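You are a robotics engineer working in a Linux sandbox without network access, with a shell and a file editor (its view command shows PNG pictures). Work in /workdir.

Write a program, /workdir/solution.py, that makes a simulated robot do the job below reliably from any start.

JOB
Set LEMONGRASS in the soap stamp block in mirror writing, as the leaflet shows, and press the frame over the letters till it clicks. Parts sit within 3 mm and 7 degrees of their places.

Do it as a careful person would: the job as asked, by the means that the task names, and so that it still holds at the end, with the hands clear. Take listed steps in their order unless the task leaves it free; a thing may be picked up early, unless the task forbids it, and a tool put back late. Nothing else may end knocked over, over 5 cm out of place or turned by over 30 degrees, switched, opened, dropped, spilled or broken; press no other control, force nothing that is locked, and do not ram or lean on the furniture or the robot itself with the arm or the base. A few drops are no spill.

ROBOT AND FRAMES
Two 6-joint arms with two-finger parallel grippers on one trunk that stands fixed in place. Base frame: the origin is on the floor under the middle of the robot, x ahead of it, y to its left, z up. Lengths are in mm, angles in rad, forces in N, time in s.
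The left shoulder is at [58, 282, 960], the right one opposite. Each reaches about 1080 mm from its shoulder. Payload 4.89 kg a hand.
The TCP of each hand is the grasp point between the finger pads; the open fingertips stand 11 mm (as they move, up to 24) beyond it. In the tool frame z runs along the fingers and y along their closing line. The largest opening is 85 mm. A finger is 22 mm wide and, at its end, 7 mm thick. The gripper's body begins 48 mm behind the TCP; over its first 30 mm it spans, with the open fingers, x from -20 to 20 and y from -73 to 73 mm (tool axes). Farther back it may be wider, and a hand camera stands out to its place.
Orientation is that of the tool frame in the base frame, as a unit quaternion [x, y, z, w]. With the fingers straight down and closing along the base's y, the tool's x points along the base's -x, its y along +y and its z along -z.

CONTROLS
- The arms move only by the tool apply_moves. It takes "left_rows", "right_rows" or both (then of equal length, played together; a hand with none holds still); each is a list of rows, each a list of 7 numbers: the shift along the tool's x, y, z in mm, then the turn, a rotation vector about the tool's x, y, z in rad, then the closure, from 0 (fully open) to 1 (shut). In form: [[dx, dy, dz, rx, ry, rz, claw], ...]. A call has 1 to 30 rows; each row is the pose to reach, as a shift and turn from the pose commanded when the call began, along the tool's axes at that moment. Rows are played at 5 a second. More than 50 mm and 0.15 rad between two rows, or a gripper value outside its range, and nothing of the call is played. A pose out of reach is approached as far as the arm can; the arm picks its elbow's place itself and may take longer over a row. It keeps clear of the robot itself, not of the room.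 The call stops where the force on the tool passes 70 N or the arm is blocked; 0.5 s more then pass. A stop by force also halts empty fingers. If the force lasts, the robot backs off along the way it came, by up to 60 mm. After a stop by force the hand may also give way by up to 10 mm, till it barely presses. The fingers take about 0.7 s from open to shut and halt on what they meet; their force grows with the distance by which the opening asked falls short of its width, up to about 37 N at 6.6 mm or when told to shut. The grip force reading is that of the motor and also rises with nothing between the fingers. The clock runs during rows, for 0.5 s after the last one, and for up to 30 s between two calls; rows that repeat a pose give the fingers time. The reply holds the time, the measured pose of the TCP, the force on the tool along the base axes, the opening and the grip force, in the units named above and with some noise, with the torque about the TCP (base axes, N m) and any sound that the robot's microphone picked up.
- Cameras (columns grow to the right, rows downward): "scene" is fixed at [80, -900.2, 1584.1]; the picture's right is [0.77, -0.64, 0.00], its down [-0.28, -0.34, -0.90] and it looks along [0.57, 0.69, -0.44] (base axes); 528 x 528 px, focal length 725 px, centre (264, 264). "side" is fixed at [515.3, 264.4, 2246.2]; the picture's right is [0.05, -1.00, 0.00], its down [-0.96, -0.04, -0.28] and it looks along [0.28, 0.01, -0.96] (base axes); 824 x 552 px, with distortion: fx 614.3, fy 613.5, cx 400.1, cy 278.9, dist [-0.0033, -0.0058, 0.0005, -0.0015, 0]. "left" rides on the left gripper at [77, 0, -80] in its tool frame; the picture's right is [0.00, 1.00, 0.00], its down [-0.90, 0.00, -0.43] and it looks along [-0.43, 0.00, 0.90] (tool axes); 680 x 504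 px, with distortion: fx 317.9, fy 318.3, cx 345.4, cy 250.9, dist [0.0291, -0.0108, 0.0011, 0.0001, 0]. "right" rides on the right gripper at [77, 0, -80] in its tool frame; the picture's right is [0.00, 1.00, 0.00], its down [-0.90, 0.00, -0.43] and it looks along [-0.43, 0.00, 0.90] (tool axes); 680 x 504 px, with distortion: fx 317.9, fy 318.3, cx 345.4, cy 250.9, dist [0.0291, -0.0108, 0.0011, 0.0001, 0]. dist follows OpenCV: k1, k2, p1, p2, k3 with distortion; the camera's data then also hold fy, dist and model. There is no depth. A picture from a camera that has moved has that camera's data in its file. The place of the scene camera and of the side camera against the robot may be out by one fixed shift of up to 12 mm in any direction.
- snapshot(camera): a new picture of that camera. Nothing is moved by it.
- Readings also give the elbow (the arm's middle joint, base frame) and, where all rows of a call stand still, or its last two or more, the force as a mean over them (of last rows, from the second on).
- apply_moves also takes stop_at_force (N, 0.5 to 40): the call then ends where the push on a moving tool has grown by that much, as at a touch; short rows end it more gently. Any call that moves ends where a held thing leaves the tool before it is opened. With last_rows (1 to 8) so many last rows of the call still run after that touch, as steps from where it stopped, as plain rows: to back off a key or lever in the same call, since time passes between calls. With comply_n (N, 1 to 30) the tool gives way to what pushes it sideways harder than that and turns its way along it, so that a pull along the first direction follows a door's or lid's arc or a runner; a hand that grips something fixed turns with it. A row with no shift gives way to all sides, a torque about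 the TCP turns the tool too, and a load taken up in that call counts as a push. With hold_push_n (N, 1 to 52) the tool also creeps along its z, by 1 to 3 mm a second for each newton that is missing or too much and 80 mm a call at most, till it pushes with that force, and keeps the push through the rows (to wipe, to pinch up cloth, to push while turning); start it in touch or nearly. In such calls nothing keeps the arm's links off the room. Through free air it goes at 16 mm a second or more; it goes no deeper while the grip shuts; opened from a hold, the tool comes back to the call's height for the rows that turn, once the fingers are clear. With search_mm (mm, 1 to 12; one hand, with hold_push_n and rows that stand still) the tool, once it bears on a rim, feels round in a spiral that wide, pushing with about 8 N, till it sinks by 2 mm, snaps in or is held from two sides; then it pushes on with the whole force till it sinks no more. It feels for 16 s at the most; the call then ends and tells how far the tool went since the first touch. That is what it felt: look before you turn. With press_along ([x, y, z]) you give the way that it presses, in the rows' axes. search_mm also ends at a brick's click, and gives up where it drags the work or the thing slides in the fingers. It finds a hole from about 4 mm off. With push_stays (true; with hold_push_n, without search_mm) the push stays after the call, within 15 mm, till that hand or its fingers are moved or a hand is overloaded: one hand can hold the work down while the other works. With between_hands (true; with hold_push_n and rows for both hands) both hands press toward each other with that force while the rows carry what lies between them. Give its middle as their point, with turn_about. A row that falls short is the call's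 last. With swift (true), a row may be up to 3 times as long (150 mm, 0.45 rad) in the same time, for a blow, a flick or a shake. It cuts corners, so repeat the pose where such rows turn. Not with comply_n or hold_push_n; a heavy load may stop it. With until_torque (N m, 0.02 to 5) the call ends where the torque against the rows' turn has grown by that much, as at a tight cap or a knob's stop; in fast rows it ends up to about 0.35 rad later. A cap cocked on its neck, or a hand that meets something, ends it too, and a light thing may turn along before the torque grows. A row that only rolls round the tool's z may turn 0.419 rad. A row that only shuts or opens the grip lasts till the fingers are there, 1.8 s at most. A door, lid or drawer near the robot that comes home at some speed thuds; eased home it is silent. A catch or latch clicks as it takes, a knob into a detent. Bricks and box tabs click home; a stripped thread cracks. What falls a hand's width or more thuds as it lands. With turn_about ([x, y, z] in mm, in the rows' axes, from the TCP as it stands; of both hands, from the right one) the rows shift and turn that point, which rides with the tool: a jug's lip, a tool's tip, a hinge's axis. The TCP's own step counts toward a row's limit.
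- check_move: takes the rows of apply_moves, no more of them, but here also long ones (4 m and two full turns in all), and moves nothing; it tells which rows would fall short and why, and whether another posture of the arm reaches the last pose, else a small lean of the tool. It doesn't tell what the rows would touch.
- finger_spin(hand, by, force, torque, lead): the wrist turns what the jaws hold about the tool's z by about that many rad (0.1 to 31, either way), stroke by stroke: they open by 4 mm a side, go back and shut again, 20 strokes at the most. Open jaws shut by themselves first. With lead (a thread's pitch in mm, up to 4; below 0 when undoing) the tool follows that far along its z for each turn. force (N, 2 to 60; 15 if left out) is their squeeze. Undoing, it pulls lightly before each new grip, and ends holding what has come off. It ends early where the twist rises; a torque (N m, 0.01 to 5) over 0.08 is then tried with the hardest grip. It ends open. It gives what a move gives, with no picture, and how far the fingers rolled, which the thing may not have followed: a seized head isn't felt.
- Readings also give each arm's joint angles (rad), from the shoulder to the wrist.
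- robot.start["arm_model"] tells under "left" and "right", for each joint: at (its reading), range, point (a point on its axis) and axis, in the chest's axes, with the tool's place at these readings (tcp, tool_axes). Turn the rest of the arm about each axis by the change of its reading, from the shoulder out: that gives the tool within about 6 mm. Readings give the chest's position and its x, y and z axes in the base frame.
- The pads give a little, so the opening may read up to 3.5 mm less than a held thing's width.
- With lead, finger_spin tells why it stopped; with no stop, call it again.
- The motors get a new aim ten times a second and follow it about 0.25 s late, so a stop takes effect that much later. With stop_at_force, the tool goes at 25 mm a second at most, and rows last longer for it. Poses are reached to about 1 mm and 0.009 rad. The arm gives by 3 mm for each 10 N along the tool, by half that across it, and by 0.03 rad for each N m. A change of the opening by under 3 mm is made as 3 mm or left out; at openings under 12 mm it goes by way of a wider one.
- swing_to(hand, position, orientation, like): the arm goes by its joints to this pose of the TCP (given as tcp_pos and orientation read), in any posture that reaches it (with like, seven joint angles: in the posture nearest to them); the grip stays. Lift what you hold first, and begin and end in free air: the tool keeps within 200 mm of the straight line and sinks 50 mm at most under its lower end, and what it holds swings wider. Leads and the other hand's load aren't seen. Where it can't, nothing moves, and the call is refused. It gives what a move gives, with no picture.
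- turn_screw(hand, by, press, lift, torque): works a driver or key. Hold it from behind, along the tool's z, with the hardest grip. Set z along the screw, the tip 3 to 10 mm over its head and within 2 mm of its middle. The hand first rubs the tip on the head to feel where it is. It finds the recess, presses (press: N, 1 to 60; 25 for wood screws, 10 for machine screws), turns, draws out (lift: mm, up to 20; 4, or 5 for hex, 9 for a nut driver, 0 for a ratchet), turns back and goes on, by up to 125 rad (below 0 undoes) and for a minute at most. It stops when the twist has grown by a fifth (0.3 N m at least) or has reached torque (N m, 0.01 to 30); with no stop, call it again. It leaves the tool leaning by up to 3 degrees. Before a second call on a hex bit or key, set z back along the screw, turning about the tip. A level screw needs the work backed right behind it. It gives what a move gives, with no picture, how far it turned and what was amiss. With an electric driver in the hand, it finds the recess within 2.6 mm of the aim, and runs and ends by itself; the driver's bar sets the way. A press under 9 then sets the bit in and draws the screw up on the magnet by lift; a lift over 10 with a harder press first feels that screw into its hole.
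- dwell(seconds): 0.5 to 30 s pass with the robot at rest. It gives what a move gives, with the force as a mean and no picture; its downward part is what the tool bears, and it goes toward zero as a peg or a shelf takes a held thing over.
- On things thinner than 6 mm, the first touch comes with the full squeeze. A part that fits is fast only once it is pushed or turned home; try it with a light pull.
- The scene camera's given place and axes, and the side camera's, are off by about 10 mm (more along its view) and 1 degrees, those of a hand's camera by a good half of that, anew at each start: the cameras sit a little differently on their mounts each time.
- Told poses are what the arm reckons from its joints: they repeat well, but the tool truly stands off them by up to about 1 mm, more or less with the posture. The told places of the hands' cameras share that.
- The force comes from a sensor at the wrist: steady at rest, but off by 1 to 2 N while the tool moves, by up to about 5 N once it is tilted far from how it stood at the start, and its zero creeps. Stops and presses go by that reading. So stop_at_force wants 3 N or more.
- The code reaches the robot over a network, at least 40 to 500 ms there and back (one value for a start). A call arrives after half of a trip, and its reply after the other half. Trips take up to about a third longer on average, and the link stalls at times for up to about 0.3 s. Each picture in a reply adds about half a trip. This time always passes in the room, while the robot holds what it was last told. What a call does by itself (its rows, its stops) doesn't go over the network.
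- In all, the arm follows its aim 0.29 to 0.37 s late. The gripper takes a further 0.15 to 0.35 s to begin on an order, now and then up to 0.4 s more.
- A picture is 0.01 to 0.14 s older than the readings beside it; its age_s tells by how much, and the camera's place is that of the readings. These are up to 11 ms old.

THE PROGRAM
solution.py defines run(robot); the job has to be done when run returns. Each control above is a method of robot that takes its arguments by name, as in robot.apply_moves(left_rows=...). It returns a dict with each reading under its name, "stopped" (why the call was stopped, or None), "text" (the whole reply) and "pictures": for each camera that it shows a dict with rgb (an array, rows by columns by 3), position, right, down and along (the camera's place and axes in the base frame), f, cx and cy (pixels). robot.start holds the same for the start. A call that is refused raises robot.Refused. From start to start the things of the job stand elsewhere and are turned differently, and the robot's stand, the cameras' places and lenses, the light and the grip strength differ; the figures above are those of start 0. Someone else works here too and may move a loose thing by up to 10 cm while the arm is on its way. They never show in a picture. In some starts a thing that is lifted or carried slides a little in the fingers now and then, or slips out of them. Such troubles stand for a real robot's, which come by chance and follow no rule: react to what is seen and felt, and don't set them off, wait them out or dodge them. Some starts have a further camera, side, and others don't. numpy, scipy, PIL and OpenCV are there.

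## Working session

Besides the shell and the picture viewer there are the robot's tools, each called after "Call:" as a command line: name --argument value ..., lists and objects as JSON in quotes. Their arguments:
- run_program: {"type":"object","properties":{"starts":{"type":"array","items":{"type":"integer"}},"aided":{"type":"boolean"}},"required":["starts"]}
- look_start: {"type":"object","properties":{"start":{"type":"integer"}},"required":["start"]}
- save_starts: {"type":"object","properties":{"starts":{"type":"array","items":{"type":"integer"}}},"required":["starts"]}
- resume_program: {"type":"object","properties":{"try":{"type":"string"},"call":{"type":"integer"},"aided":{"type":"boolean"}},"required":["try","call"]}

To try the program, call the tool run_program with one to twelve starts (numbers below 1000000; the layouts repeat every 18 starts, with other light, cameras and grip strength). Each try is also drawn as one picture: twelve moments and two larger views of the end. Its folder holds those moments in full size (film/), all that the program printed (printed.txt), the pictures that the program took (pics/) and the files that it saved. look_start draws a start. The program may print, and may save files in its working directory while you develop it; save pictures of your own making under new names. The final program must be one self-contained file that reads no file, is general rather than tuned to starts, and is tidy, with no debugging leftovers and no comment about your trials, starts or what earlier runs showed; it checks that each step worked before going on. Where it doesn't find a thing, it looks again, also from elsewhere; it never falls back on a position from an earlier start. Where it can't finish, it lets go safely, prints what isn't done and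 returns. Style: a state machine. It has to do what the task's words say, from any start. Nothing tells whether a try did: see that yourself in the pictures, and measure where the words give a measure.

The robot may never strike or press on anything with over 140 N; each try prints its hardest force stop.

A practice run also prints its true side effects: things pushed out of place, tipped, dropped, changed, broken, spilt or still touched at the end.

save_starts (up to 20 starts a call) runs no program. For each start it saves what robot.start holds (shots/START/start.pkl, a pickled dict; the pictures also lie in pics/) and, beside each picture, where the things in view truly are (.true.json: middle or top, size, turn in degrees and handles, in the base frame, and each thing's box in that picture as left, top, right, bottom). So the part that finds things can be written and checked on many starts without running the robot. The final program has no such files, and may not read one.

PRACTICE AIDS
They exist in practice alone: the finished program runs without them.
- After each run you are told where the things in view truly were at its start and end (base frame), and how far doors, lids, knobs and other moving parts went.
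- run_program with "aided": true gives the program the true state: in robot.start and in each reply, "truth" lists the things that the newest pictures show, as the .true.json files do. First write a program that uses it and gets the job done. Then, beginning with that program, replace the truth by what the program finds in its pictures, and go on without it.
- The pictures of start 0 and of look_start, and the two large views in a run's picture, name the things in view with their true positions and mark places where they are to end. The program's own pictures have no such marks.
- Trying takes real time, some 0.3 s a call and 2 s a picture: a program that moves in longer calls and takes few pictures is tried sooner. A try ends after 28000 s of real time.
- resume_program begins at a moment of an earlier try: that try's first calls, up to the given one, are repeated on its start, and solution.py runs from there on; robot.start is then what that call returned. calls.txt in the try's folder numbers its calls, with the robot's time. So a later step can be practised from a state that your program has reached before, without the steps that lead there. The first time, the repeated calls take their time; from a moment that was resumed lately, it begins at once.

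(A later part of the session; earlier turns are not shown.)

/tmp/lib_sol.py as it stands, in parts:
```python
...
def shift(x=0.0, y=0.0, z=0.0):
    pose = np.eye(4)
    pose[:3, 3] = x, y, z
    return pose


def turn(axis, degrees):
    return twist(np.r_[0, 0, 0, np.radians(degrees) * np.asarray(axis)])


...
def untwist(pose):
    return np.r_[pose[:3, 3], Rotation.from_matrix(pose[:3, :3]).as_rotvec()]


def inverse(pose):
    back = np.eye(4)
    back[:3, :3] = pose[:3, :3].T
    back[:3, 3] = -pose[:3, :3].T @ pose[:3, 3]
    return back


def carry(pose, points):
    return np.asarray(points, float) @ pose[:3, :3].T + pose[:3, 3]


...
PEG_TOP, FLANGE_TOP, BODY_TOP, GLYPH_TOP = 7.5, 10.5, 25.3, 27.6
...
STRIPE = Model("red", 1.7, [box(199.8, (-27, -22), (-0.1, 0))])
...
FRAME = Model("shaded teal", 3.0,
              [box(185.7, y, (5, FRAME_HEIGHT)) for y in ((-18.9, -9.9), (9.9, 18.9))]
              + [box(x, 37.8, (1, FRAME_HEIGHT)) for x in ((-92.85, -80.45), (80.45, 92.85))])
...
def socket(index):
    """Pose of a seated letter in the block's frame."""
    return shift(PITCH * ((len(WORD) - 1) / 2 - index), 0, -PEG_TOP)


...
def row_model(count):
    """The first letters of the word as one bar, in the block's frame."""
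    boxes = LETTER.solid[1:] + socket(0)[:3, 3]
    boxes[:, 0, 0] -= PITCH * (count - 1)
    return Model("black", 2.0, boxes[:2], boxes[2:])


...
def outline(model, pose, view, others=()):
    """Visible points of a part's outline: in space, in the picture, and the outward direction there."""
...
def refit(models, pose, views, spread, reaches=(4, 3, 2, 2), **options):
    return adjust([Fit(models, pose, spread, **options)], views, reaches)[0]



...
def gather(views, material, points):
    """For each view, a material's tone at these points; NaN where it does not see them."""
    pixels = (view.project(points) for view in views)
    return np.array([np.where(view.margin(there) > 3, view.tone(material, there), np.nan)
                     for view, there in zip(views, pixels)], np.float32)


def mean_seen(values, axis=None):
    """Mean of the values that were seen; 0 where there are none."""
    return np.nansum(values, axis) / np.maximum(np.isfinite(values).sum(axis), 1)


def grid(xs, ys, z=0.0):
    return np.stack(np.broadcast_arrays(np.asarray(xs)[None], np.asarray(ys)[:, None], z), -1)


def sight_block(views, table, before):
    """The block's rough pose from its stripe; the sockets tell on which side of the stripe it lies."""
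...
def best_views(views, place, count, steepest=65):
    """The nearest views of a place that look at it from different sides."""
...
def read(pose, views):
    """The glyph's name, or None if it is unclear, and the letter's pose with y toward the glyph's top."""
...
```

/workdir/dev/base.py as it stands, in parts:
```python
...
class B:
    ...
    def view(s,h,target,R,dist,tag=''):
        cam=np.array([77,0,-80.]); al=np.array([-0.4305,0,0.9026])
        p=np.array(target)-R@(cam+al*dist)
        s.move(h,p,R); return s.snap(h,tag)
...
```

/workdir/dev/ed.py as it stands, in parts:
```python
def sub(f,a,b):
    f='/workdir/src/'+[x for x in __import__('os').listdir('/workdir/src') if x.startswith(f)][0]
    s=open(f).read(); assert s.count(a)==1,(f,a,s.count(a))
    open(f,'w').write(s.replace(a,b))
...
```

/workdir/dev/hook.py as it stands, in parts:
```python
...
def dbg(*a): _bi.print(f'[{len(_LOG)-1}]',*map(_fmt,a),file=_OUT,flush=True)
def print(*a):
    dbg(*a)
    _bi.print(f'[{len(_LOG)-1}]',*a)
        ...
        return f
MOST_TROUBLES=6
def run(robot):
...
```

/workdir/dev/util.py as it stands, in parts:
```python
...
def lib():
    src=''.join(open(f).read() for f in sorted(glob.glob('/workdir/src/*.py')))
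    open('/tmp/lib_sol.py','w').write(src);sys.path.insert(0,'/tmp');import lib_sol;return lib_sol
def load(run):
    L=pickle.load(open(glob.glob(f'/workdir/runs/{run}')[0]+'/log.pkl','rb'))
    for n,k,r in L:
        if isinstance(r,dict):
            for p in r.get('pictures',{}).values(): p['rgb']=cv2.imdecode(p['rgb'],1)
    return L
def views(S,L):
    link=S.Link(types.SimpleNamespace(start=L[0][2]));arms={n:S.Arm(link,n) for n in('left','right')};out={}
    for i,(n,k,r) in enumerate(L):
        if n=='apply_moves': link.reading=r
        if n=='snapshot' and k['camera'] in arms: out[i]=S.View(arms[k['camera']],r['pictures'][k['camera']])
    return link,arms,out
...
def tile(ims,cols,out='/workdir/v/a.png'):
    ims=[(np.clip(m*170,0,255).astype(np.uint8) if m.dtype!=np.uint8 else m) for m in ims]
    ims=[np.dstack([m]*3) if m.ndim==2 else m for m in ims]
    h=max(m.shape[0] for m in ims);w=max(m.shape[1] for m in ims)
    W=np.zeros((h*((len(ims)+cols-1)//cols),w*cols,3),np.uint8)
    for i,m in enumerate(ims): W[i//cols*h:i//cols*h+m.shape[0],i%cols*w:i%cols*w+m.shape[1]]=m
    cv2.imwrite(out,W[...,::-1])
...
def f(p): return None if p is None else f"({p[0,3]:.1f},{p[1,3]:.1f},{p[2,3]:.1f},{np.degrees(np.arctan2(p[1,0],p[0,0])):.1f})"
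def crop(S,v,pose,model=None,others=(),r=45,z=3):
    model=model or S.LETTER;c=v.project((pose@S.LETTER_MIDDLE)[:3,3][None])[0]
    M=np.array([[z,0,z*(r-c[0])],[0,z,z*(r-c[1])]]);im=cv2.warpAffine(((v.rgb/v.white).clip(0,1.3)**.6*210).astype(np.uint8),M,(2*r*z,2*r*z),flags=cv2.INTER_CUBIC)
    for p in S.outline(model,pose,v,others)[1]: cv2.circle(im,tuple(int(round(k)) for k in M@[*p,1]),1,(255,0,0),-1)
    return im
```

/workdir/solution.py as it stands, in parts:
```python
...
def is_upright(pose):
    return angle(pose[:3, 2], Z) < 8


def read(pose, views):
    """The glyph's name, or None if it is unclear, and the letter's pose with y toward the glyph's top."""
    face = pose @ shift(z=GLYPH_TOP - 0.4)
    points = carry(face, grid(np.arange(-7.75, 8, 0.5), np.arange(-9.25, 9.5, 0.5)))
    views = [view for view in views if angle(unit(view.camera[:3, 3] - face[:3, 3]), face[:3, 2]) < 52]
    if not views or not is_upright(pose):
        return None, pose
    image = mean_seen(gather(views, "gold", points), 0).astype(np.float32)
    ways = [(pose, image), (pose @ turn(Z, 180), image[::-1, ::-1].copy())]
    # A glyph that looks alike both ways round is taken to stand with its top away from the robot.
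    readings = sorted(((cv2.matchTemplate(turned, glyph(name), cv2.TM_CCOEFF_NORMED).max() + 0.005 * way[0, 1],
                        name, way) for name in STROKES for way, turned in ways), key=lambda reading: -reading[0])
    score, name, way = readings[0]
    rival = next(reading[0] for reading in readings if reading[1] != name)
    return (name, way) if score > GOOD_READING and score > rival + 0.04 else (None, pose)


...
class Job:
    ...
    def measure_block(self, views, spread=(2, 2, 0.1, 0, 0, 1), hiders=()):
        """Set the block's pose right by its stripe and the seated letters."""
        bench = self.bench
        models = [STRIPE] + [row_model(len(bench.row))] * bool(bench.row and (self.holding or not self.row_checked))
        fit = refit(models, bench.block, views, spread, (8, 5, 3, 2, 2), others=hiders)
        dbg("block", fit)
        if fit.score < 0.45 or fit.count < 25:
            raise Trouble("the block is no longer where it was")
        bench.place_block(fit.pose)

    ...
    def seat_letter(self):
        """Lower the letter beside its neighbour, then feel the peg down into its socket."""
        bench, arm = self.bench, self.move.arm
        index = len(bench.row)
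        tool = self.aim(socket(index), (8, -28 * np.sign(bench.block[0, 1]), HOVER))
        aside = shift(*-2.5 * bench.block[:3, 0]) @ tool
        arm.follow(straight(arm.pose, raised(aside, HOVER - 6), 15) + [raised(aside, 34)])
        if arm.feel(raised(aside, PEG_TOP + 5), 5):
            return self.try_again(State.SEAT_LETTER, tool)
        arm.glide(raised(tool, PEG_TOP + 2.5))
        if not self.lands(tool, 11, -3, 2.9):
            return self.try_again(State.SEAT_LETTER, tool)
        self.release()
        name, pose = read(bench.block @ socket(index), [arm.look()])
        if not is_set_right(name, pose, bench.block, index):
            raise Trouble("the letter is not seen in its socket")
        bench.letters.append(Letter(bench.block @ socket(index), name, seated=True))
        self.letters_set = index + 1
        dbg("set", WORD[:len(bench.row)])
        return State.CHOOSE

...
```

```bash
cd /workdir/dev && cat > q11.py <<'E'
from util import *
S=lib();from lib_sol import *
r=sys.argv[1];L=load(r);link,arms,V=views(S,L);cal=pickle.load(open(f'/workdir/runs/{r}/cal.pkl','rb'))
for a in arms.values(): a.camera_error=cal[a.name];a.calibrated=True
blk=shift(694,-34,920)@turn(Z,-96)
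ims=[]
for i in (397,468):
    v=V[i];print(L[i][2]['pictures'][v.arm.name].get('age_s'),v.arm.name,f(v.tool),L[i-1][2]['text'][:300])
    im=v.rgb.copy()
    ft=refit(STRIPE,blk,[v],(2,2,.1,0,0,1),(8,5,3,2,2));print(ft.score,ft.count,ft.change)
    ims.append(im)
tile(ims,2)
E
python q11.py 016_start13
```

```text
0.102 right (694.1,-33.8,1004.2,83.8) t: 796.5
left_tcp_pos: [402.2, 480.7, 1191.9]
left_orientation: [0.003, 1.0, 0.003, -0.002]
left_ft_force: [-0.6, 0.4, 0.1]
left_torque: [-0.07, -0.09, 0.0]
left_width: 24.8
left_finger_force: 0.2
left_joint angles: [-0.567, -0.391, 0.0, 1.754, 1.363, 1.578, -0.571]
left_elbow: [-73.0, 327.0, 1353.0
0.046892449722323676 320 [-3.03  0.4   0.   -0.    0.   -0.03]
0.108 right (695.6,-34.6,1004.5,84.3) t: 927.7
left_tcp_pos: [399.5, 480.3, 1189.6]
left_orientation: [-0.001, 1.0, 0.0, 0.0]
left_ft_force: [-0.6, 0.4, 0.3]
left_torque: [-0.07, -0.1, 0.01]
left_width: 84.8
left_finger_force: 0.0
left_joint angles: [-0.574, -0.401, 0.0, 1.766, 1.365, 1.571, -0.572]
left_elbow: [-76.0, 324.0, 1351.1]
ri
0.36842856926642537 396 [ 0.03 -0.19 -0.01  0.   -0.   -0.  ]
```

View /workdir/v/a.png

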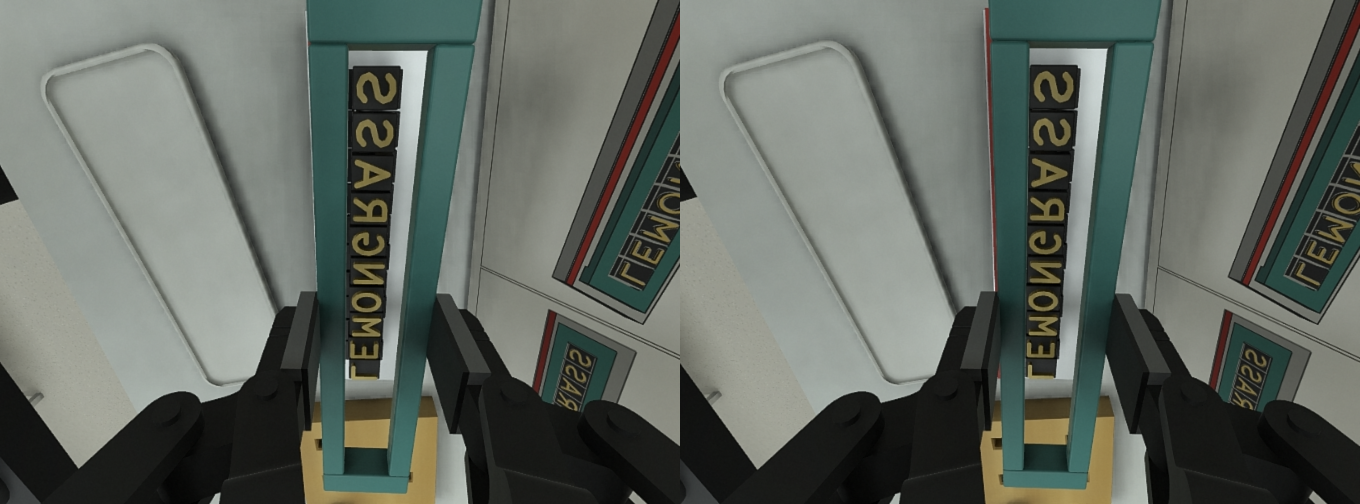

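```bash
cd /workdir && for r in runs/01[3-6]_start*; do [ -f $r/debug.txt ] && echo $r $(awk '/\] frame </{f=1} f&&/in hand/{h=$0;getline;b=$0; print substr(b,1,60)} f&&/lands/{print substr($0,7,32); f=0}' $r/debug.txt); done; grep -c AGAIN runs/01[3-6]_start*/debug.txt | grep -v ":0"
```

```text
runs/013_start1 [355] block <0.94 n160 -0.1 0.1 -0.0 0.0 0.0 0.1> lands True [-0.0 -0.1 -1.2] [0.5
runs/013_start10 [397] block <0.85 n245 0.1 -0.1 -0.0 -0.0 -0.0 -0.1> lands True [0.3 0.4 -1.0] [0.5 -
runs/013_start14 [469] block <0.92 n239 0.5 -0.3 -0.0 0.0 -0.0 -0.0> lands True [0.3 0.3 -0.3] [0.3 -
runs/013_start8 [326] block <0.85 n190 0.5 0.1 -0.0 -0.0 -0.0 -0.2> lands True [-1.0 0.3 -3.3] [-0.5
runs/014_start0 [529] block <0.91 n193 0.3 0.1 0.0 -0.0 -0.0 -0.1> lands True [0.0 0.1 -2.5] [0.2 0
runs/014_start11 [453] block <0.89 n203 -0.2 -0.1 0.0 0.0 0.0 0.0> lands True [-0.6 0.2 -1.4] [0.0
runs/014_start12 [547] block <0.87 n187 0.0 1.1 -0.0 -0.0 -0.0 -0.0> lands True [0.1 -0.3 -1.9] [0.2
runs/014_start15 [369] block <0.84 n190 -0.1 -0.1 0.0 -0.0 -0.0 0.1> lands True [0.0 0.2 -1.7] [0.3 -
runs/014_start3 [339] block <0.91 n239 0.1 0.1 -0.0 0.0 0.0 0.2> lands True [-0.4 0.0 -2.1] [-0.5
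runs/014_start6
runs/015_start13
runs/015_start16 [343] block <0.86 n189 0.0 -0.1 -0.0 0.0 -0.0 -0.0> lands True [0.4 -0.1 -0.8] [-0.2
runs/015_start2 [646] block <0.86 n192 0.2 -0.3 -0.0 0.0 0.0 0.1> lands True [-0.1 -0.2 -1.4] [-1.
runs/015_start4
runs/015_start5
runs/015_start6 [341] block <0.88 n190 0.3 0.0 -0.0 0.0 0.0 0.0> lands True [0.3 0.6 -1.6] [0.2 -
runs/015_start7 [403] block <0.89 n190 0.2 -0.3 -0.0 0.0 0.0 -0.1> lands True [-0.2 -0.4 -1.1] [0.0
runs/015_start9 [366] block <0.90 n190 0.4 0.3 -0.0 -0.0 0.0 -0.0> lands True [0.1 0.5 -1.4] [-0.4
runs/016_start13 [397] block <0.35 n263 -0.3 -0.1 -0.0 0.0 0.0 0.0> [468] block <0.87 n255 -0.4 0.3 0.1 0.0 0.0 -0.1> lands True [0.0 -0.2 -0.1] [0.9
runs/016_start17 [268] block <0.90 n193 0.2 -0.0 -0.0 0.0 -0.0 -0.1> lands True [0.2 0.0 -0.9] [-0.4
runs/016_start4 [453] block <0.84 n192 0.0 0.5 0.0 -0.0 0.0 -0.1> lands True [-0.2 0.4 -2.2] [0.7
runs/016_start5 [391] block <0.85 n185 0.3 0.3 0.0 -0.0 -0.0 -0.2> lands True [0.0 0.2 -1.7] [-0.6
runs/013_start10/debug.txt:1
runs/013_start14/debug.txt:1
runs/013_start8/debug.txt:3
```

```bash
cd /workdir/dev && cat > q11.py <<'E'
from util import *
S=lib();from lib_sol import *
r=sys.argv[1];L=load(r);link,arms,V=views(S,L);cal=pickle.load(open(f'/workdir/runs/{r}/cal.pkl','rb'))
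for a in arms.values(): a.camera_error=cal[a.name];a.calibrated=True
blk=shift(694,-34,920)@turn(Z,-96)
blk=refit(STRIPE,blk,[V[i] for i in V if 374<i<382],(3,3,1,0,0,2),(8,5,3,2,2)).pose;print(f(blk))
ims=[]
for i in (397,468):
    v=V[i]
    fr=max((refit(FRAME,blk@shift(z=55)@turn(Z,d),[v],(2,2,2,1,2,1),(12,9,6,4,3,2,2)) for d in (0,180)),key=lambda t:t.score);print('frame',fr.score,untwist(inverse(v.tool)@fr.pose), untwist(inverse(blk)@fr.pose))
    H=[(FRAME.solid,fr.pose)]
    im=cv2.resize(v.rgb,None,fx=2,fy=2,interpolation=cv2.INTER_CUBIC)
    for ms in ([STRIPE,row_model(10)],[row_model(10)]):
        ft=refit(ms,blk,[v],(2,2,.1,0,0,1),(8,5,3,2,2),others=H);print(ft.score,ft.count,ft.change)
    for m,p,h,c in((STRIPE,ft.pose,H,(255,255,0)),(row_model(10),ft.pose,H,(255,0,0)),(FRAME,fr.pose,(),(0,0,255))):
        for q in outline(m,p,v,h)[1]: cv2.circle(im,tuple(int(round(2*k+.5)) for k in q),1,c,-1)
    ims.append(im[:800,500:1050])
tile(ims,2)
E
python q11.py 016_start13
```

```text
(694.4,-33.2,919.9,-96.0)
frame 0.7930648897614521 [ 0.7  -0.34 28.71 -0.    3.14  0.01] [ 0.01 -0.66 55.55 -0.01 -0.01 -0.  ]
0.329401543826125 263 [-0.32 -0.57 -0.02  0.    0.    0.  ]
0.7725219572212679 115 [-0.31 -0.56 -0.03  0.    0.    0.  ]
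frame 0.7347117721543491 [ 1.66 -0.05 29.71 -3.14 -0.01 -0.01] [-0.33  1.14 54.84  0.01 -0.02 -3.14]
0.8712068462146657 255 [-0.23 -0.48  0.05  0.    0.   -0.  ]
0.7561056054927208 103 [ 0.02 -0.49 -0.01  0.    0.   -0.  ]
```

View /workdir/v/a.png

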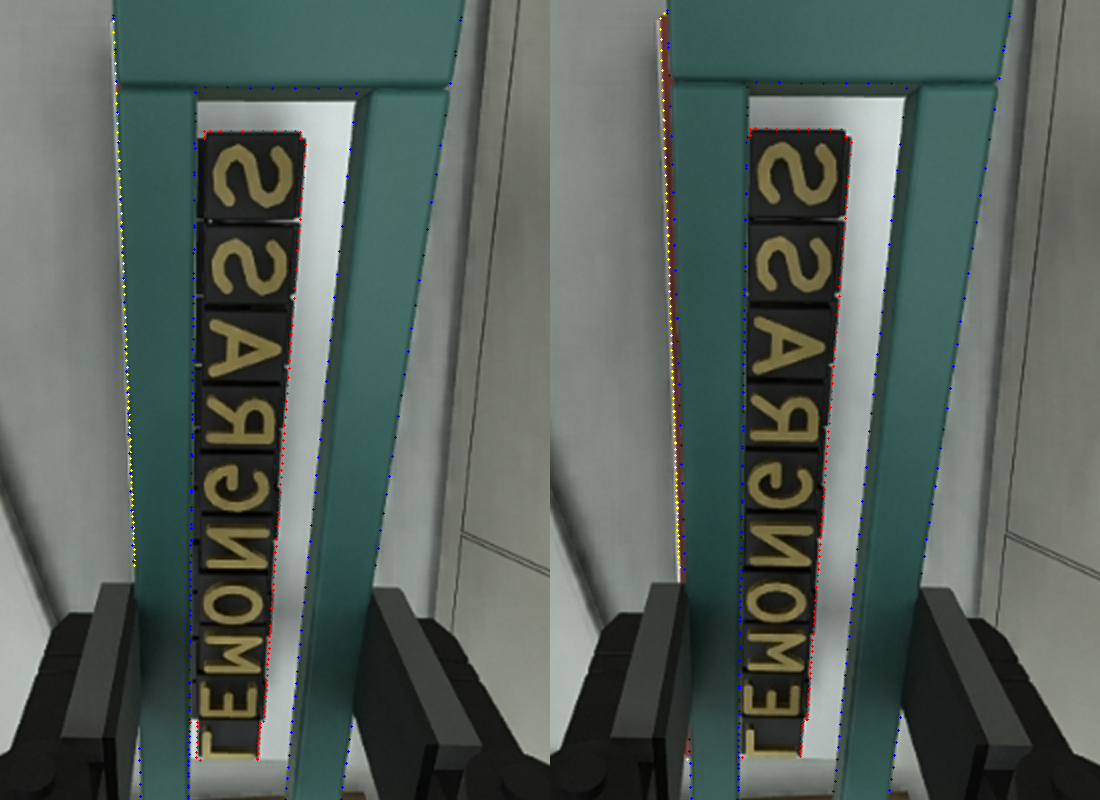

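```bash
cd /workdir/dev && cat > q12.py <<'E'
from util import *
S=lib();from lib_sol import *
r=sys.argv[1];L=load(r);link,arms,V=views(S,L);cal=pickle.load(open(f'/workdir/runs/{r}/cal.pkl','rb'))
for a in arms.values(): a.camera_error=cal[a.name];a.calibrated=True
W=[v for i,v in V.items() if int(sys.argv[2])<=i<=int(sys.argv[3])]
V0=list(V.values())
blk=sight_block(V0[:6],900,None)
blk=refit(STRIPE,blk,W,(8,8,1,0,0,4),(12,8,5,3,2,2)).pose;print(f(blk))
ims=[]
for k in range(10):
    seat=blk@socket(k);near=best_views(W,seat[:3,3]+GLYPH_TOP*Z,3)
    n,p=read(seat,near)
    pts=carry(seat,grid(np.arange(-6,7,2.),np.arange(-7,8,2.),BODY_TOP))
    print(k,n,len(near),mean_seen(gather(near,'ink',pts)),mean_seen(gather(near,'black',pts)),np.nanstd(gather(near,'gold',pts)))
    if n: ims+=[crop(S,v,seat,r=50,z=3) for v in near]
if ims: tile(ims,3)
E
python q12.py 015_start2 144 188; python q12.py 016_start13 374 382; python q12.py 015_start2 144 188 >/dev/null
```

```text
(732.6,-40.2,920.3,-91.2)
0 None 3 0.0 -0.09247117950802758 0.1340216
1 None 3 0.0 0.04055910451071603 0.15773426
2 None 3 0.0 0.05032172089531308 0.14078565
3 None 3 0.0 0.06991095769973028 0.13426578
4 T 3 0.0 0.08253358659290132 0.13296326
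5 None 3 0.0 0.07173652875991095 0.13255341
6 None 3 0.0 0.08181627591451009 0.12998524
7 None 3 0.0 0.09296769187563941 0.11321055
8 None 3 0.0 0.11978644416445777 0.12128577
9 None 3 0.0 0.07092286291576567 0.13135268
(694.4,-33.1,919.9,-96.0)
0 L 2 0.8214285714285714 0.38975354603358675 0.38081783
1 E 3 0.9285714285714286 0.24958524249848865 0.42077866
2 M 3 0.9523809523809523 0.21033530008225215 0.40251628
3 O 3 0.9583333333333334 0.3188441140311105 0.4085063
4 N 3 1.0 0.28572616123017813 0.40083098
5 G 3 0.9702380952380952 0.34872881571451825 0.38712713
6 R 3 0.9523809523809523 0.2981247901916504 0.38100943
7 A 3 1.0 0.3638614018758138 0.38757032
8 S 3 0.9761904761904762 0.3562625703357515 0.37695497
9 S 3 0.9047619047619048 0.33824471064976286 0.37912205
```

View /workdir/v/a.png

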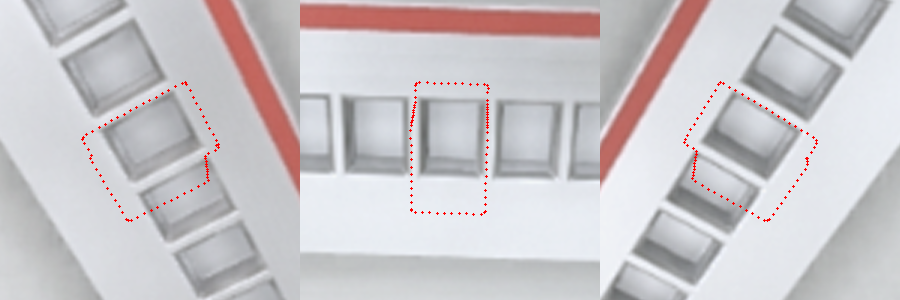

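```bash
cd /workdir/dev && cat > q13.py <<'E'
from util import *
S=lib();from lib_sol import *
import re
for r in sys.argv[1:]:
    L=load(r);link,arms,V=views(S,L);cal=pickle.load(open(f'/workdir/runs/{r}/cal.pkl','rb'))
    for a in arms.values(): a.camera_error=cal[a.name];a.calibrated=True
    V0=list(V.values())
    blk=sight_block(V0[:6],900,None)
    blk=refit(STRIPE,blk,V0[:16],(8,8,1,0,0,4),(12,8,5,3,2,2)).pose
    out=[]
    for m in re.finditer(r'\[(\d+)\] set (\w+)',open(f'/workdir/runs/{r}/debug.txt').read()):
        i,k=int(m[1]),len(m[2])-1
        face=blk@socket(k)@shift(z=GLYPH_TOP-.4)
        pts=carry(face,grid(np.arange(-7.75,8,.5),np.arange(-9.25,9.5,.5)))
        out.append((float(mean_seen(gather([V[i]],'ink',pts))),float(mean_seen(gather([V[i]],'black',pts).clip(0)))))
    print(r,np.array(out).min(0),np.array(out).max(0))
E
python q13.py 016_start13 016_start4 016_start5 016_start17 015_start2 015_start6 015_start7 015_start9 015_start16 014_start0 014_start3 014_start11
```

```text
016_start13 [0.62 0.39] [1.   0.52]
016_start4 [0.5  0.35] [1.   0.52]
016_start5 [0.57 0.43] [1.   0.53]
016_start17 [0.62 0.43] [1.   0.52]
015_start2 [0.53 0.4 ] [1.   0.52]
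015_start6 [0.49 0.39] [1.   0.51]
015_start7 [0.57 0.41] [1.   0.54]
015_start9 [0.61 0.4 ] [1.  0.5]
015_start16 [0.53 0.39] [1.   0.55]
014_start0 [0.52 0.41] [1.   0.53]
014_start3 [0.49 0.39] [1.   0.56]
014_start11 [0.59 0.36] [1.   0.54]
```

```bash
cd /workdir/dev && cat ed.py && python - <<'E'
from ed import *
sub('f','''    if not views or not is_upright(pose):
        return None, pose
''','''    if not views or not is_upright(pose) or mean_seen(gather(views, "ink", points)) < 0.2:
        return None, pose
''')
sub('h','''        """Set the block's pose right by its stripe and the seated letters."""
        bench = self.bench
        models = [STRIPE] + [row_model(len(bench.row))] * bool(bench.row and (self.holding or not self.row_checked))
''','''        """Set the block's pose right by its stripe and the seated letters, as far as the frame leaves them in view."""
        bench = self.bench
        models = [] if self.holding and self.model is FRAME else [STRIPE]
        if bench.row and (self.holding or not self.row_checked):
            models.append(row_model(len(bench.row)))
''')
sub('h','''        self.letters_set = index + 1
''','''        self.letters_set, self.row_checked = index + 1, False
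''')
E
cd .. && cat > mk.sh <<'E'
#!/bin/bash
# usage: mk.sh [final | test file]   builds solution.py
cd /workdir
if [ "$1" = final ]; then cat src/*.py | grep -v '^ *dbg(' > solution.py; else cat src/*.py $1 dev/hook.py > solution.py; fi
python -m py_compile solution.py
E
sed -i 's/^MOST_TROUBLES=6/MOST_TROUBLES=10/' dev/hook.py; ./mk.sh; awk 'length>120{print FILENAME": "FNR": "length}' src/*.py; python -m pyflakes --version; python -m pylint --version; python -m flake8 --version
```

```text
def sub(f,a,b):
    f='/workdir/src/'+[x for x in __import__('os').listdir('/workdir/src') if x.startswith(f)][0]
    s=open(f).read(); assert s.count(a)==1,(f,a,s.count(a))
    open(f,'w').write(s.replace(a,b))
def between(f,a,b,new):
    f='/workdir/src/'+[x for x in __import__('os').listdir('/workdir/src') if x.startswith(f)][0]
    s=open(f).read(); assert s.count(a)==1,(f,a,s.count(a)); i=s.index(a); j=s.index(b,i+1) if b else len(s)
    open(f,'w').write(s[:i]+new+s[j:])
src/e_find.py: 145: 125
src/f_letters.py: 77: 122
src/g_plan.py: 86: 127
src/g_plan.py: 119: 122
src/g_plan.py: 215: 122
src/h_job.py: 137: 125
src/h_job.py: 250: 125
src/h_job.py: 343: 136
python3.13: No module named pyflakes
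python3.13: No module named pylint
python3.13: No module named flake8
```

Call:
run_program --starts '[101,202,303,404,505,606]'

```text
start 101: the program ran to its end; ended at 1027 s after 474 calls; force stops 0; side effects: none; picture: runs/017_start101/film.png
truly, at the start (base frame, mm): soap stamp block middle [850.0, 10.0, 910.0], turned -90.0 degrees; letter l middle [802.0, -195.0, 924.0], turned -90.0 degrees; letter e middle [797.0, 136.0, 914.0], turned -90.0 degrees; letter m middle [765.0, 137.0, 914.0], turned 74.0 degrees; letter o middle [728.0, 221.0, 907.0], turned 121.0 degrees; letter n middle [805.0, -91.0, 907.0], turned 37.0 degrees; letter g middle [858.0, -150.0, 924.0], turned 90.0 degrees; letter r middle [802.0, 260.0, 924.0], turned -90.0 degrees; letter a middle [814.0, -315.0, 907.0], turned -129.0 degrees; letter s middle [802.0, 215.0, 924.0], turned -90.0 degrees; letter s middle [855.0, -109.0, 911.0], turned 36.0 degrees; stamp frame middle [718.0, -12.0, 910.0], turned -91.0 degrees; letter p middle [802.0, -240.0, 924.0], turned -90.0 degrees; beige letter holder middle [830.0, -195.0, 909.0], turned -90.0 degrees; narrow white tray middle [718.0, -12.0, 903.0], turned -91.0 degrees
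truly, at the end (base frame, mm): soap stamp block middle [850.0, 10.0, 910.0], turned -90.0 degrees; letter l middle [850.0, -62.0, 926.0], turned -90.0 degrees; letter e middle [850.0, -46.0, 926.0], turned -90.0 degrees; letter m middle [850.0, -30.0, 926.0], turned -90.0 degrees; letter o middle [850.0, -14.0, 926.0], turned -90.0 degrees; letter n middle [850.0, 2.0, 926.0], turned 90.0 degrees; letter g middle [850.0, 18.0, 926.0], turned -90.0 degrees; letter r middle [850.0, 34.0, 926.0], turned -90.0 degrees; letter a middle [850.0, 50.0, 926.0], turned -90.0 degrees; letter s middle [850.0, 66.0, 926.0], turned -90.0 degrees; letter s middle [850.0, 82.0, 926.0], turned 90.0 degrees; stamp frame middle [850.0, 10.0, 927.0], turned -90.0 degrees
[474] Done: LEMONGRASS is set and the frame has clicked home.
cpu 41 pics 109

start 202: the program ran to its end; ended at 807 s after 409 calls; force stops 0; side effects: none; picture: runs/017_start202/film.png
truly, at the start (base frame, mm): soap stamp block middle [786.0, 49.0, 910.0], turned -84.0 degrees; letter l middle [752.0, -145.0, 924.0], turned -90.0 degrees; letter e middle [698.0, 267.0, 911.0], turned -87.0 degrees; letter m middle [753.0, 228.0, 924.0], turned -94.0 degrees; letter o middle [809.0, 224.0, 924.0], turned -94.0 degrees; letter n middle [840.0, -267.0, 907.0], turned 90.0 degrees; letter g middle [808.0, -100.0, 924.0], turned 90.0 degrees; letter r middle [882.0, 321.0, 907.0], turned 179.0 degrees; letter a middle [752.0, -100.0, 924.0], turned -90.0 degrees; letter s middle [756.0, 273.0, 924.0], turned -94.0 degrees; letter s middle [673.0, -178.0, 907.0], turned -49.0 degrees; stamp frame middle [681.0, 75.0, 910.0], turned -87.0 degrees; narrow white tray middle [681.0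, 75.0, 903.0], turned -87.0 degrees; brown letter holder middle [784.0, 271.0, 909.0], turned -94.0 degrees; letter t middle [815.0, 314.0, 924.0], turned -94.0 degrees; letter p middle [752.0, -190.0, 924.0], turned -90.0 degrees
truly, at the end (base frame, mm): soap stamp block middle [786.0, 48.0, 910.0], turned -84.0 degrees; letter l middle [793.0, -24.0, 926.0], turned -84.0 degrees; letter e middle [792.0, -8.0, 926.0], turned -84.0 degrees; letter m middle [790.0, 8.0, 926.0], turned -84.0 degrees; letter o middle [788.0, 24.0, 926.0], turned -84.0 degrees; letter n middle [786.0, 41.0, 926.0], turned 96.0 degrees; letter g middle [785.0, 57.0, 926.0], turned -84.0 degrees; letter r middle [783.0, 72.0, 926.0], turned -85.0 degrees; letter a middle [781.0, 88.0, 926.0], turned -84.0 degrees; letter s middle [780.0, 104.0, 926.0], turned -84.0 degrees; letter s middle [778.0, 120.0, 926.0], turned 96.0 degrees; stamp frame middle [786.0, 48.0, 927.0], turned -84.0 degrees
[409] Done: LEMONGRASS is set and the frame has clicked home.
cpu 31 pics 97

start 303: the program ran to its end; ended at 1204 s after 560 calls; force stops 0; side effects: none; picture: runs/017_start303/film.png
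truly, at the start (base frame, mm): soap stamp block middle [800.0, 10.0, 910.0], turned -90.0 degrees; letter l middle [817.0, -105.0, 914.0], turned -180.0 degrees; letter e middle [845.0, 287.0, 914.0], turned -168.0 degrees; letter m middle [673.0, 244.0, 907.0], turned -176.0 degrees; letter o middle [808.0, 170.0, 924.0], turned -90.0 degrees; letter n middle [717.0, -303.0, 907.0], turned 120.0 degrees; letter g middle [808.0, -150.0, 924.0], turned 90.0 degrees; letter r middle [752.0, 260.0, 924.0], turned -90.0 degrees; letter a middle [752.0, -150.0, 924.0], turned -90.0 degrees; letter s middle [733.0, 136.0, 914.0], turned -92.0 degrees; letter s middle [683.0, -204.0, 911.0], turned -92.0 degrees; stamp frame middle [685.0, 10.0, 910.0], turned -90.0 degrees; brown letter holder middle [780.0, 215.0, 909.0], turned -90.0 degrees; letter t middle [808.0, 260.0, 924.0], turned -90.0 degrees; narrow white tray middle [685.0, 10.0, 903.0], turned -90.0 degrees; letter p middle [752.0, -240.0, 924.0], turned -90.0 degrees
truly, at the end (base frame, mm): soap stamp block middle [800.0, 10.0, 910.0], turned -90.0 degrees; letter l middle [800.0, -63.0, 926.0], turned -90.0 degrees; letter e middle [800.0, -47.0, 926.0], turned -90.0 degrees; letter m middle [800.0, -31.0, 926.0], turned -89.0 degrees; letter o middle [800.0, -15.0, 926.0], turned -90.0 degrees; letter n middle [800.0, 1.0, 926.0], turned -90.0 degrees; letter g middle [800.0, 18.0, 926.0], turned -90.0 degrees; letter r middle [800.0, 33.0, 926.0], turned -90.0 degrees; letter a middle [800.0, 49.0, 926.0], turned -91.0 degrees; letter s middle [800.0, 65.0, 926.0], turned -90.0 degrees; letter s middle [800.0, 81.0, 926.0], turned 90.0 degrees; stamp frame middle [800.0, 10.0, 927.0], turned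 -90.0 degrees
[101] SEAT_LETTER: the part has shifted in the fingers
[252] SET_DOWN: the right arm did not get where it was sent: stopped in row 6 (right hand): the held thing left the tool; the commanded pose is now the measured one
[560] Done: LEMONGRASS is set and the frame has clicked home.
cpu 45 pics 158

start 404: the program ran to its end; ended at 707 s after 331 calls; force stops 0; side effects: none; picture: runs/017_start404/film.png
truly, at the start (base frame, mm): soap stamp block middle [677.0, 28.0, 910.0], turned -91.0 degrees; letter l middle [729.0, -310.0, 907.0], turned -108.0 degrees; letter e middle [708.0, 215.0, 924.0], turned 90.0 degrees; letter m middle [652.0, 170.0, 924.0], turned -90.0 degrees; letter o middle [708.0, 170.0, 924.0], turned -90.0 degrees; letter n middle [703.0, -238.0, 924.0], turned -85.0 degrees; letter g middle [695.0, -149.0, 924.0], turned 95.0 degrees; letter r middle [652.0, 260.0, 924.0], turned -90.0 degrees; letter a middle [640.0, -154.0, 924.0], turned -85.0 degrees; letter s middle [652.0, 215.0, 924.0], turned -90.0 degrees; letter s middle [699.0, -194.0, 924.0], turned -85.0 degrees; stamp frame middle [565.0, 43.0, 910.0], turned -85.0 degrees; letter p middle [648.0, -243.0, 924.0], turned -85.0 degrees; beige letter holder middle [672.0, -196.0, 909.0], turned -85.0 degrees; narrow white tray middle [565.0, 43.0, 903.0], turned -85.0 degrees; brown letter holder middle [680.0, 215.0, 909.0], turned -90.0 degrees
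truly, at the end (base frame, mm): soap stamp block middle [677.0, 28.0, 910.0], turned -91.0 degrees; letter l middle [676.0, -44.0, 926.0], turned -91.0 degrees; letter e middle [676.0, -29.0, 926.0], turned -91.0 degrees; letter m middle [677.0, -13.0, 926.0], turned -91.0 degrees; letter o middle [677.0, 3.0, 926.0], turned -91.0 degrees; letter n middle [677.0, 20.0, 926.0], turned -90.0 degrees; letter g middle [677.0, 35.0, 926.0], turned -91.0 degrees; letter r middle [678.0, 51.0, 926.0], turned -91.0 degrees; letter a middle [678.0, 68.0, 926.0], turned -91.0 degrees; letter s middle [679.0, 83.0, 926.0], turned -91.0 degrees; letter s middle [679.0, 100.0, 926.0], turned -91.0 degrees; stamp frame middle [677.0, 28.0, 927.0], turned -91.0 degrees; letter p middle [648.0, -243.0, 924.0], turned -85.0 degrees
[331] Done: LEMONGRASS is set and the frame has clicked home.
cpu 25 pics 77

start 505: the program ran to its end; ended at 841 s after 380 calls; force stops 0; side effects: none; picture: runs/017_start505/film.png
truly, at the start (base frame, mm): soap stamp block middle [784.0, -49.0, 910.0], turned -99.0 degrees; letter l middle [748.0, -240.0, 924.0], turned -91.0 degrees; letter e middle [679.0, 183.0, 907.0], turned -33.0 degrees; letter m middle [752.0, 120.0, 924.0], turned -90.0 degrees; letter o middle [808.0, 120.0, 924.0], turned -90.0 degrees; letter n middle [803.0, -286.0, 924.0], turned -91.0 degrees; letter g middle [805.0, -196.0, 924.0], turned 89.0 degrees; letter r middle [722.0, 287.0, 907.0], turned -35.0 degrees; letter a middle [784.0, -354.0, 907.0], turned -23.0 degrees; letter s middle [752.0, 165.0, 924.0], turned -90.0 degrees; letter s middle [804.0, -241.0, 924.0], turned -91.0 degrees; stamp frame middle [664.0, -16.0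, 910.0], turned -89.0 degrees; narrow white tray middle [664.0, -16.0, 903.0], turned -89.0 degrees; letter p middle [747.0, -285.0, 924.0], turned -91.0 degrees
truly, at the end (base frame, mm): soap stamp block middle [784.0, -49.0, 910.0], turned -99.0 degrees; letter l middle [772.0, -120.0, 926.0], turned -100.0 degrees; letter e middle [774.0, -104.0, 926.0], turned -99.0 degrees; letter m middle [777.0, -88.0, 926.0], turned -100.0 degrees; letter o middle [780.0, -73.0, 926.0], turned -100.0 degrees; letter n middle [782.0, -56.0, 926.0], turned -99.0 degrees; letter g middle [785.0, -41.0, 926.0], turned -99.0 degrees; letter r middle [788.0, -25.0, 926.0], turned -100.0 degrees; letter a middle [791.0, -9.0, 926.0], turned -99.0 degrees; letter s middle [793.0, 6.0, 926.0], turned -100.0 degrees; letter s middle [795.0, 23.0, 926.0], turned -99.0 degrees; stamp frame middle [784.0, -49.0, 927.0], turned -99.0 degrees
[380] Done: LEMONGRASS is set and the frame has clicked home.
cpu 27 pics 88

start 606: the program ran to its end; ended at 1062 s after 488 calls; force stops 0; side effects: none; picture: runs/017_start606/film.png
truly, at the start (base frame, mm): soap stamp block middle [837.0, -53.0, 910.0], turned -82.0 degrees; letter l middle [802.0, -245.0, 924.0], turned -90.0 degrees; letter e middle [765.0, 194.0, 911.0], turned 177.0 degrees; letter m middle [802.0, 120.0, 924.0], turned -90.0 degrees; letter o middle [858.0, 120.0, 924.0], turned -90.0 degrees; letter n middle [858.0, -290.0, 924.0], turned -90.0 degrees; letter g middle [733.0, -232.0, 907.0], turned -146.0 degrees; letter r middle [876.0, 272.0, 907.0], turned 52.0 degrees; letter a middle [802.0, -200.0, 924.0], turned -90.0 degrees; letter s middle [850.0, 68.0, 907.0],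 turned -135.0 degrees; letter s middle [866.0, -400.0, 911.0], turned -22.0 degrees; stamp frame middle [735.0, -37.0, 910.0], turned -88.0 degrees; brown letter holder middle [830.0, 165.0, 909.0], turned -90.0 degrees; letter p middle [802.0, -290.0, 924.0], turned -90.0 degrees; letter t middle [858.0, 210.0, 924.0], turned -90.0 degrees; narrow white tray middle [735.0, -37.0, 903.0], turned -88.0 degrees
truly, at the end (base frame, mm): soap stamp block middle [837.0, -53.0, 910.0], turned -82.0 degrees; letter l middle [846.0, -125.0, 926.0], turned -82.0 degrees; letter e middle [844.0, -109.0, 926.0], turned -82.0 degrees; letter m middle [842.0, -93.0, 926.0], turned -82.0 degrees; letter o middle [840.0, -77.0, 926.0], turned -83.0 degrees; letter n middle [838.0, -61.0, 926.0], turned -82.0 degrees; letter g middle [836.0, -45.0, 926.0], turned -83.0 degrees; letter r middle [833.0, -29.0, 926.0], turned -82.0 degrees; letter a middle [831.0, -13.0, 926.0], turned -83.0 degrees; letter s middle [829.0, 2.0, 926.0], turned 98.0 degrees; letter s middle [827.0, 18.0, 926.0], turned 98.0 degrees; stamp frame middle [837.0, -53.0, 927.0], turned -82.0 degrees
[488] Done: LEMONGRASS is set and the frame has clicked home.
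cpu 41 pics 115
```

```bash
cd /workdir; grep -c AGAIN runs/01[67]_start*/debug.txt | grep -v ":0"; awk -F'[][]' '$2>=85 && $2<=110' runs/017_start303/debug.txt | cut -c1-170;  awk -F'[][]' '$2>=240 && $2<=256' runs/017_start303/debug.txt | cut -c1-170; cd dev; python - <<'E'
from util import *
L=load('017_start303')
ims=[[p['rgb'] for p in L[i][2]['pictures'].values()][0] for i in range(90,102) if L[i][0]=='snapshot']
tile(ims[-2:],2)
E
```

```text
[91] letters: A G P R T O ? ? ? E L S
[94] pick L right <0.82 n77 0.1 -0.3 0.0 -0.0 -0.0 0.3>
[98] take 16.8 17.7 [0.2 -0.1 -2.1] [-0.6 -0.4 4.0]
[101] in hand <0.16 n34 0.1 -0.0 0.0 0.0 0.5 -0.0> <0.24 n33 1.5 -0.0 1.6 0.0 -3.4 -0.0>
[101] SEAT_LETTER: the part has shifted in the fingers
[103] down [0.3 0.3 0.3] [-0.1 -0.3 0.4] stopped in row 16 (right hand): the force on the tool changed by as much as was asked; the commanded pose now lies on the row's l
[242] stands N [0.3 0.0 0.2] 0.0
[246] pick None right <0.93 n104 0.2 -0.4 -0.0 0.0 -0.0 -0.0>
[250] take 17.9 17.7 [0.2 -0.0 -0.1] [1.7 1.5 1.0]
[252] SET_DOWN: the right arm did not get where it was sent: stopped in row 6 (right hand): the held thing left the tool; the commanded pose is now the measured one
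```

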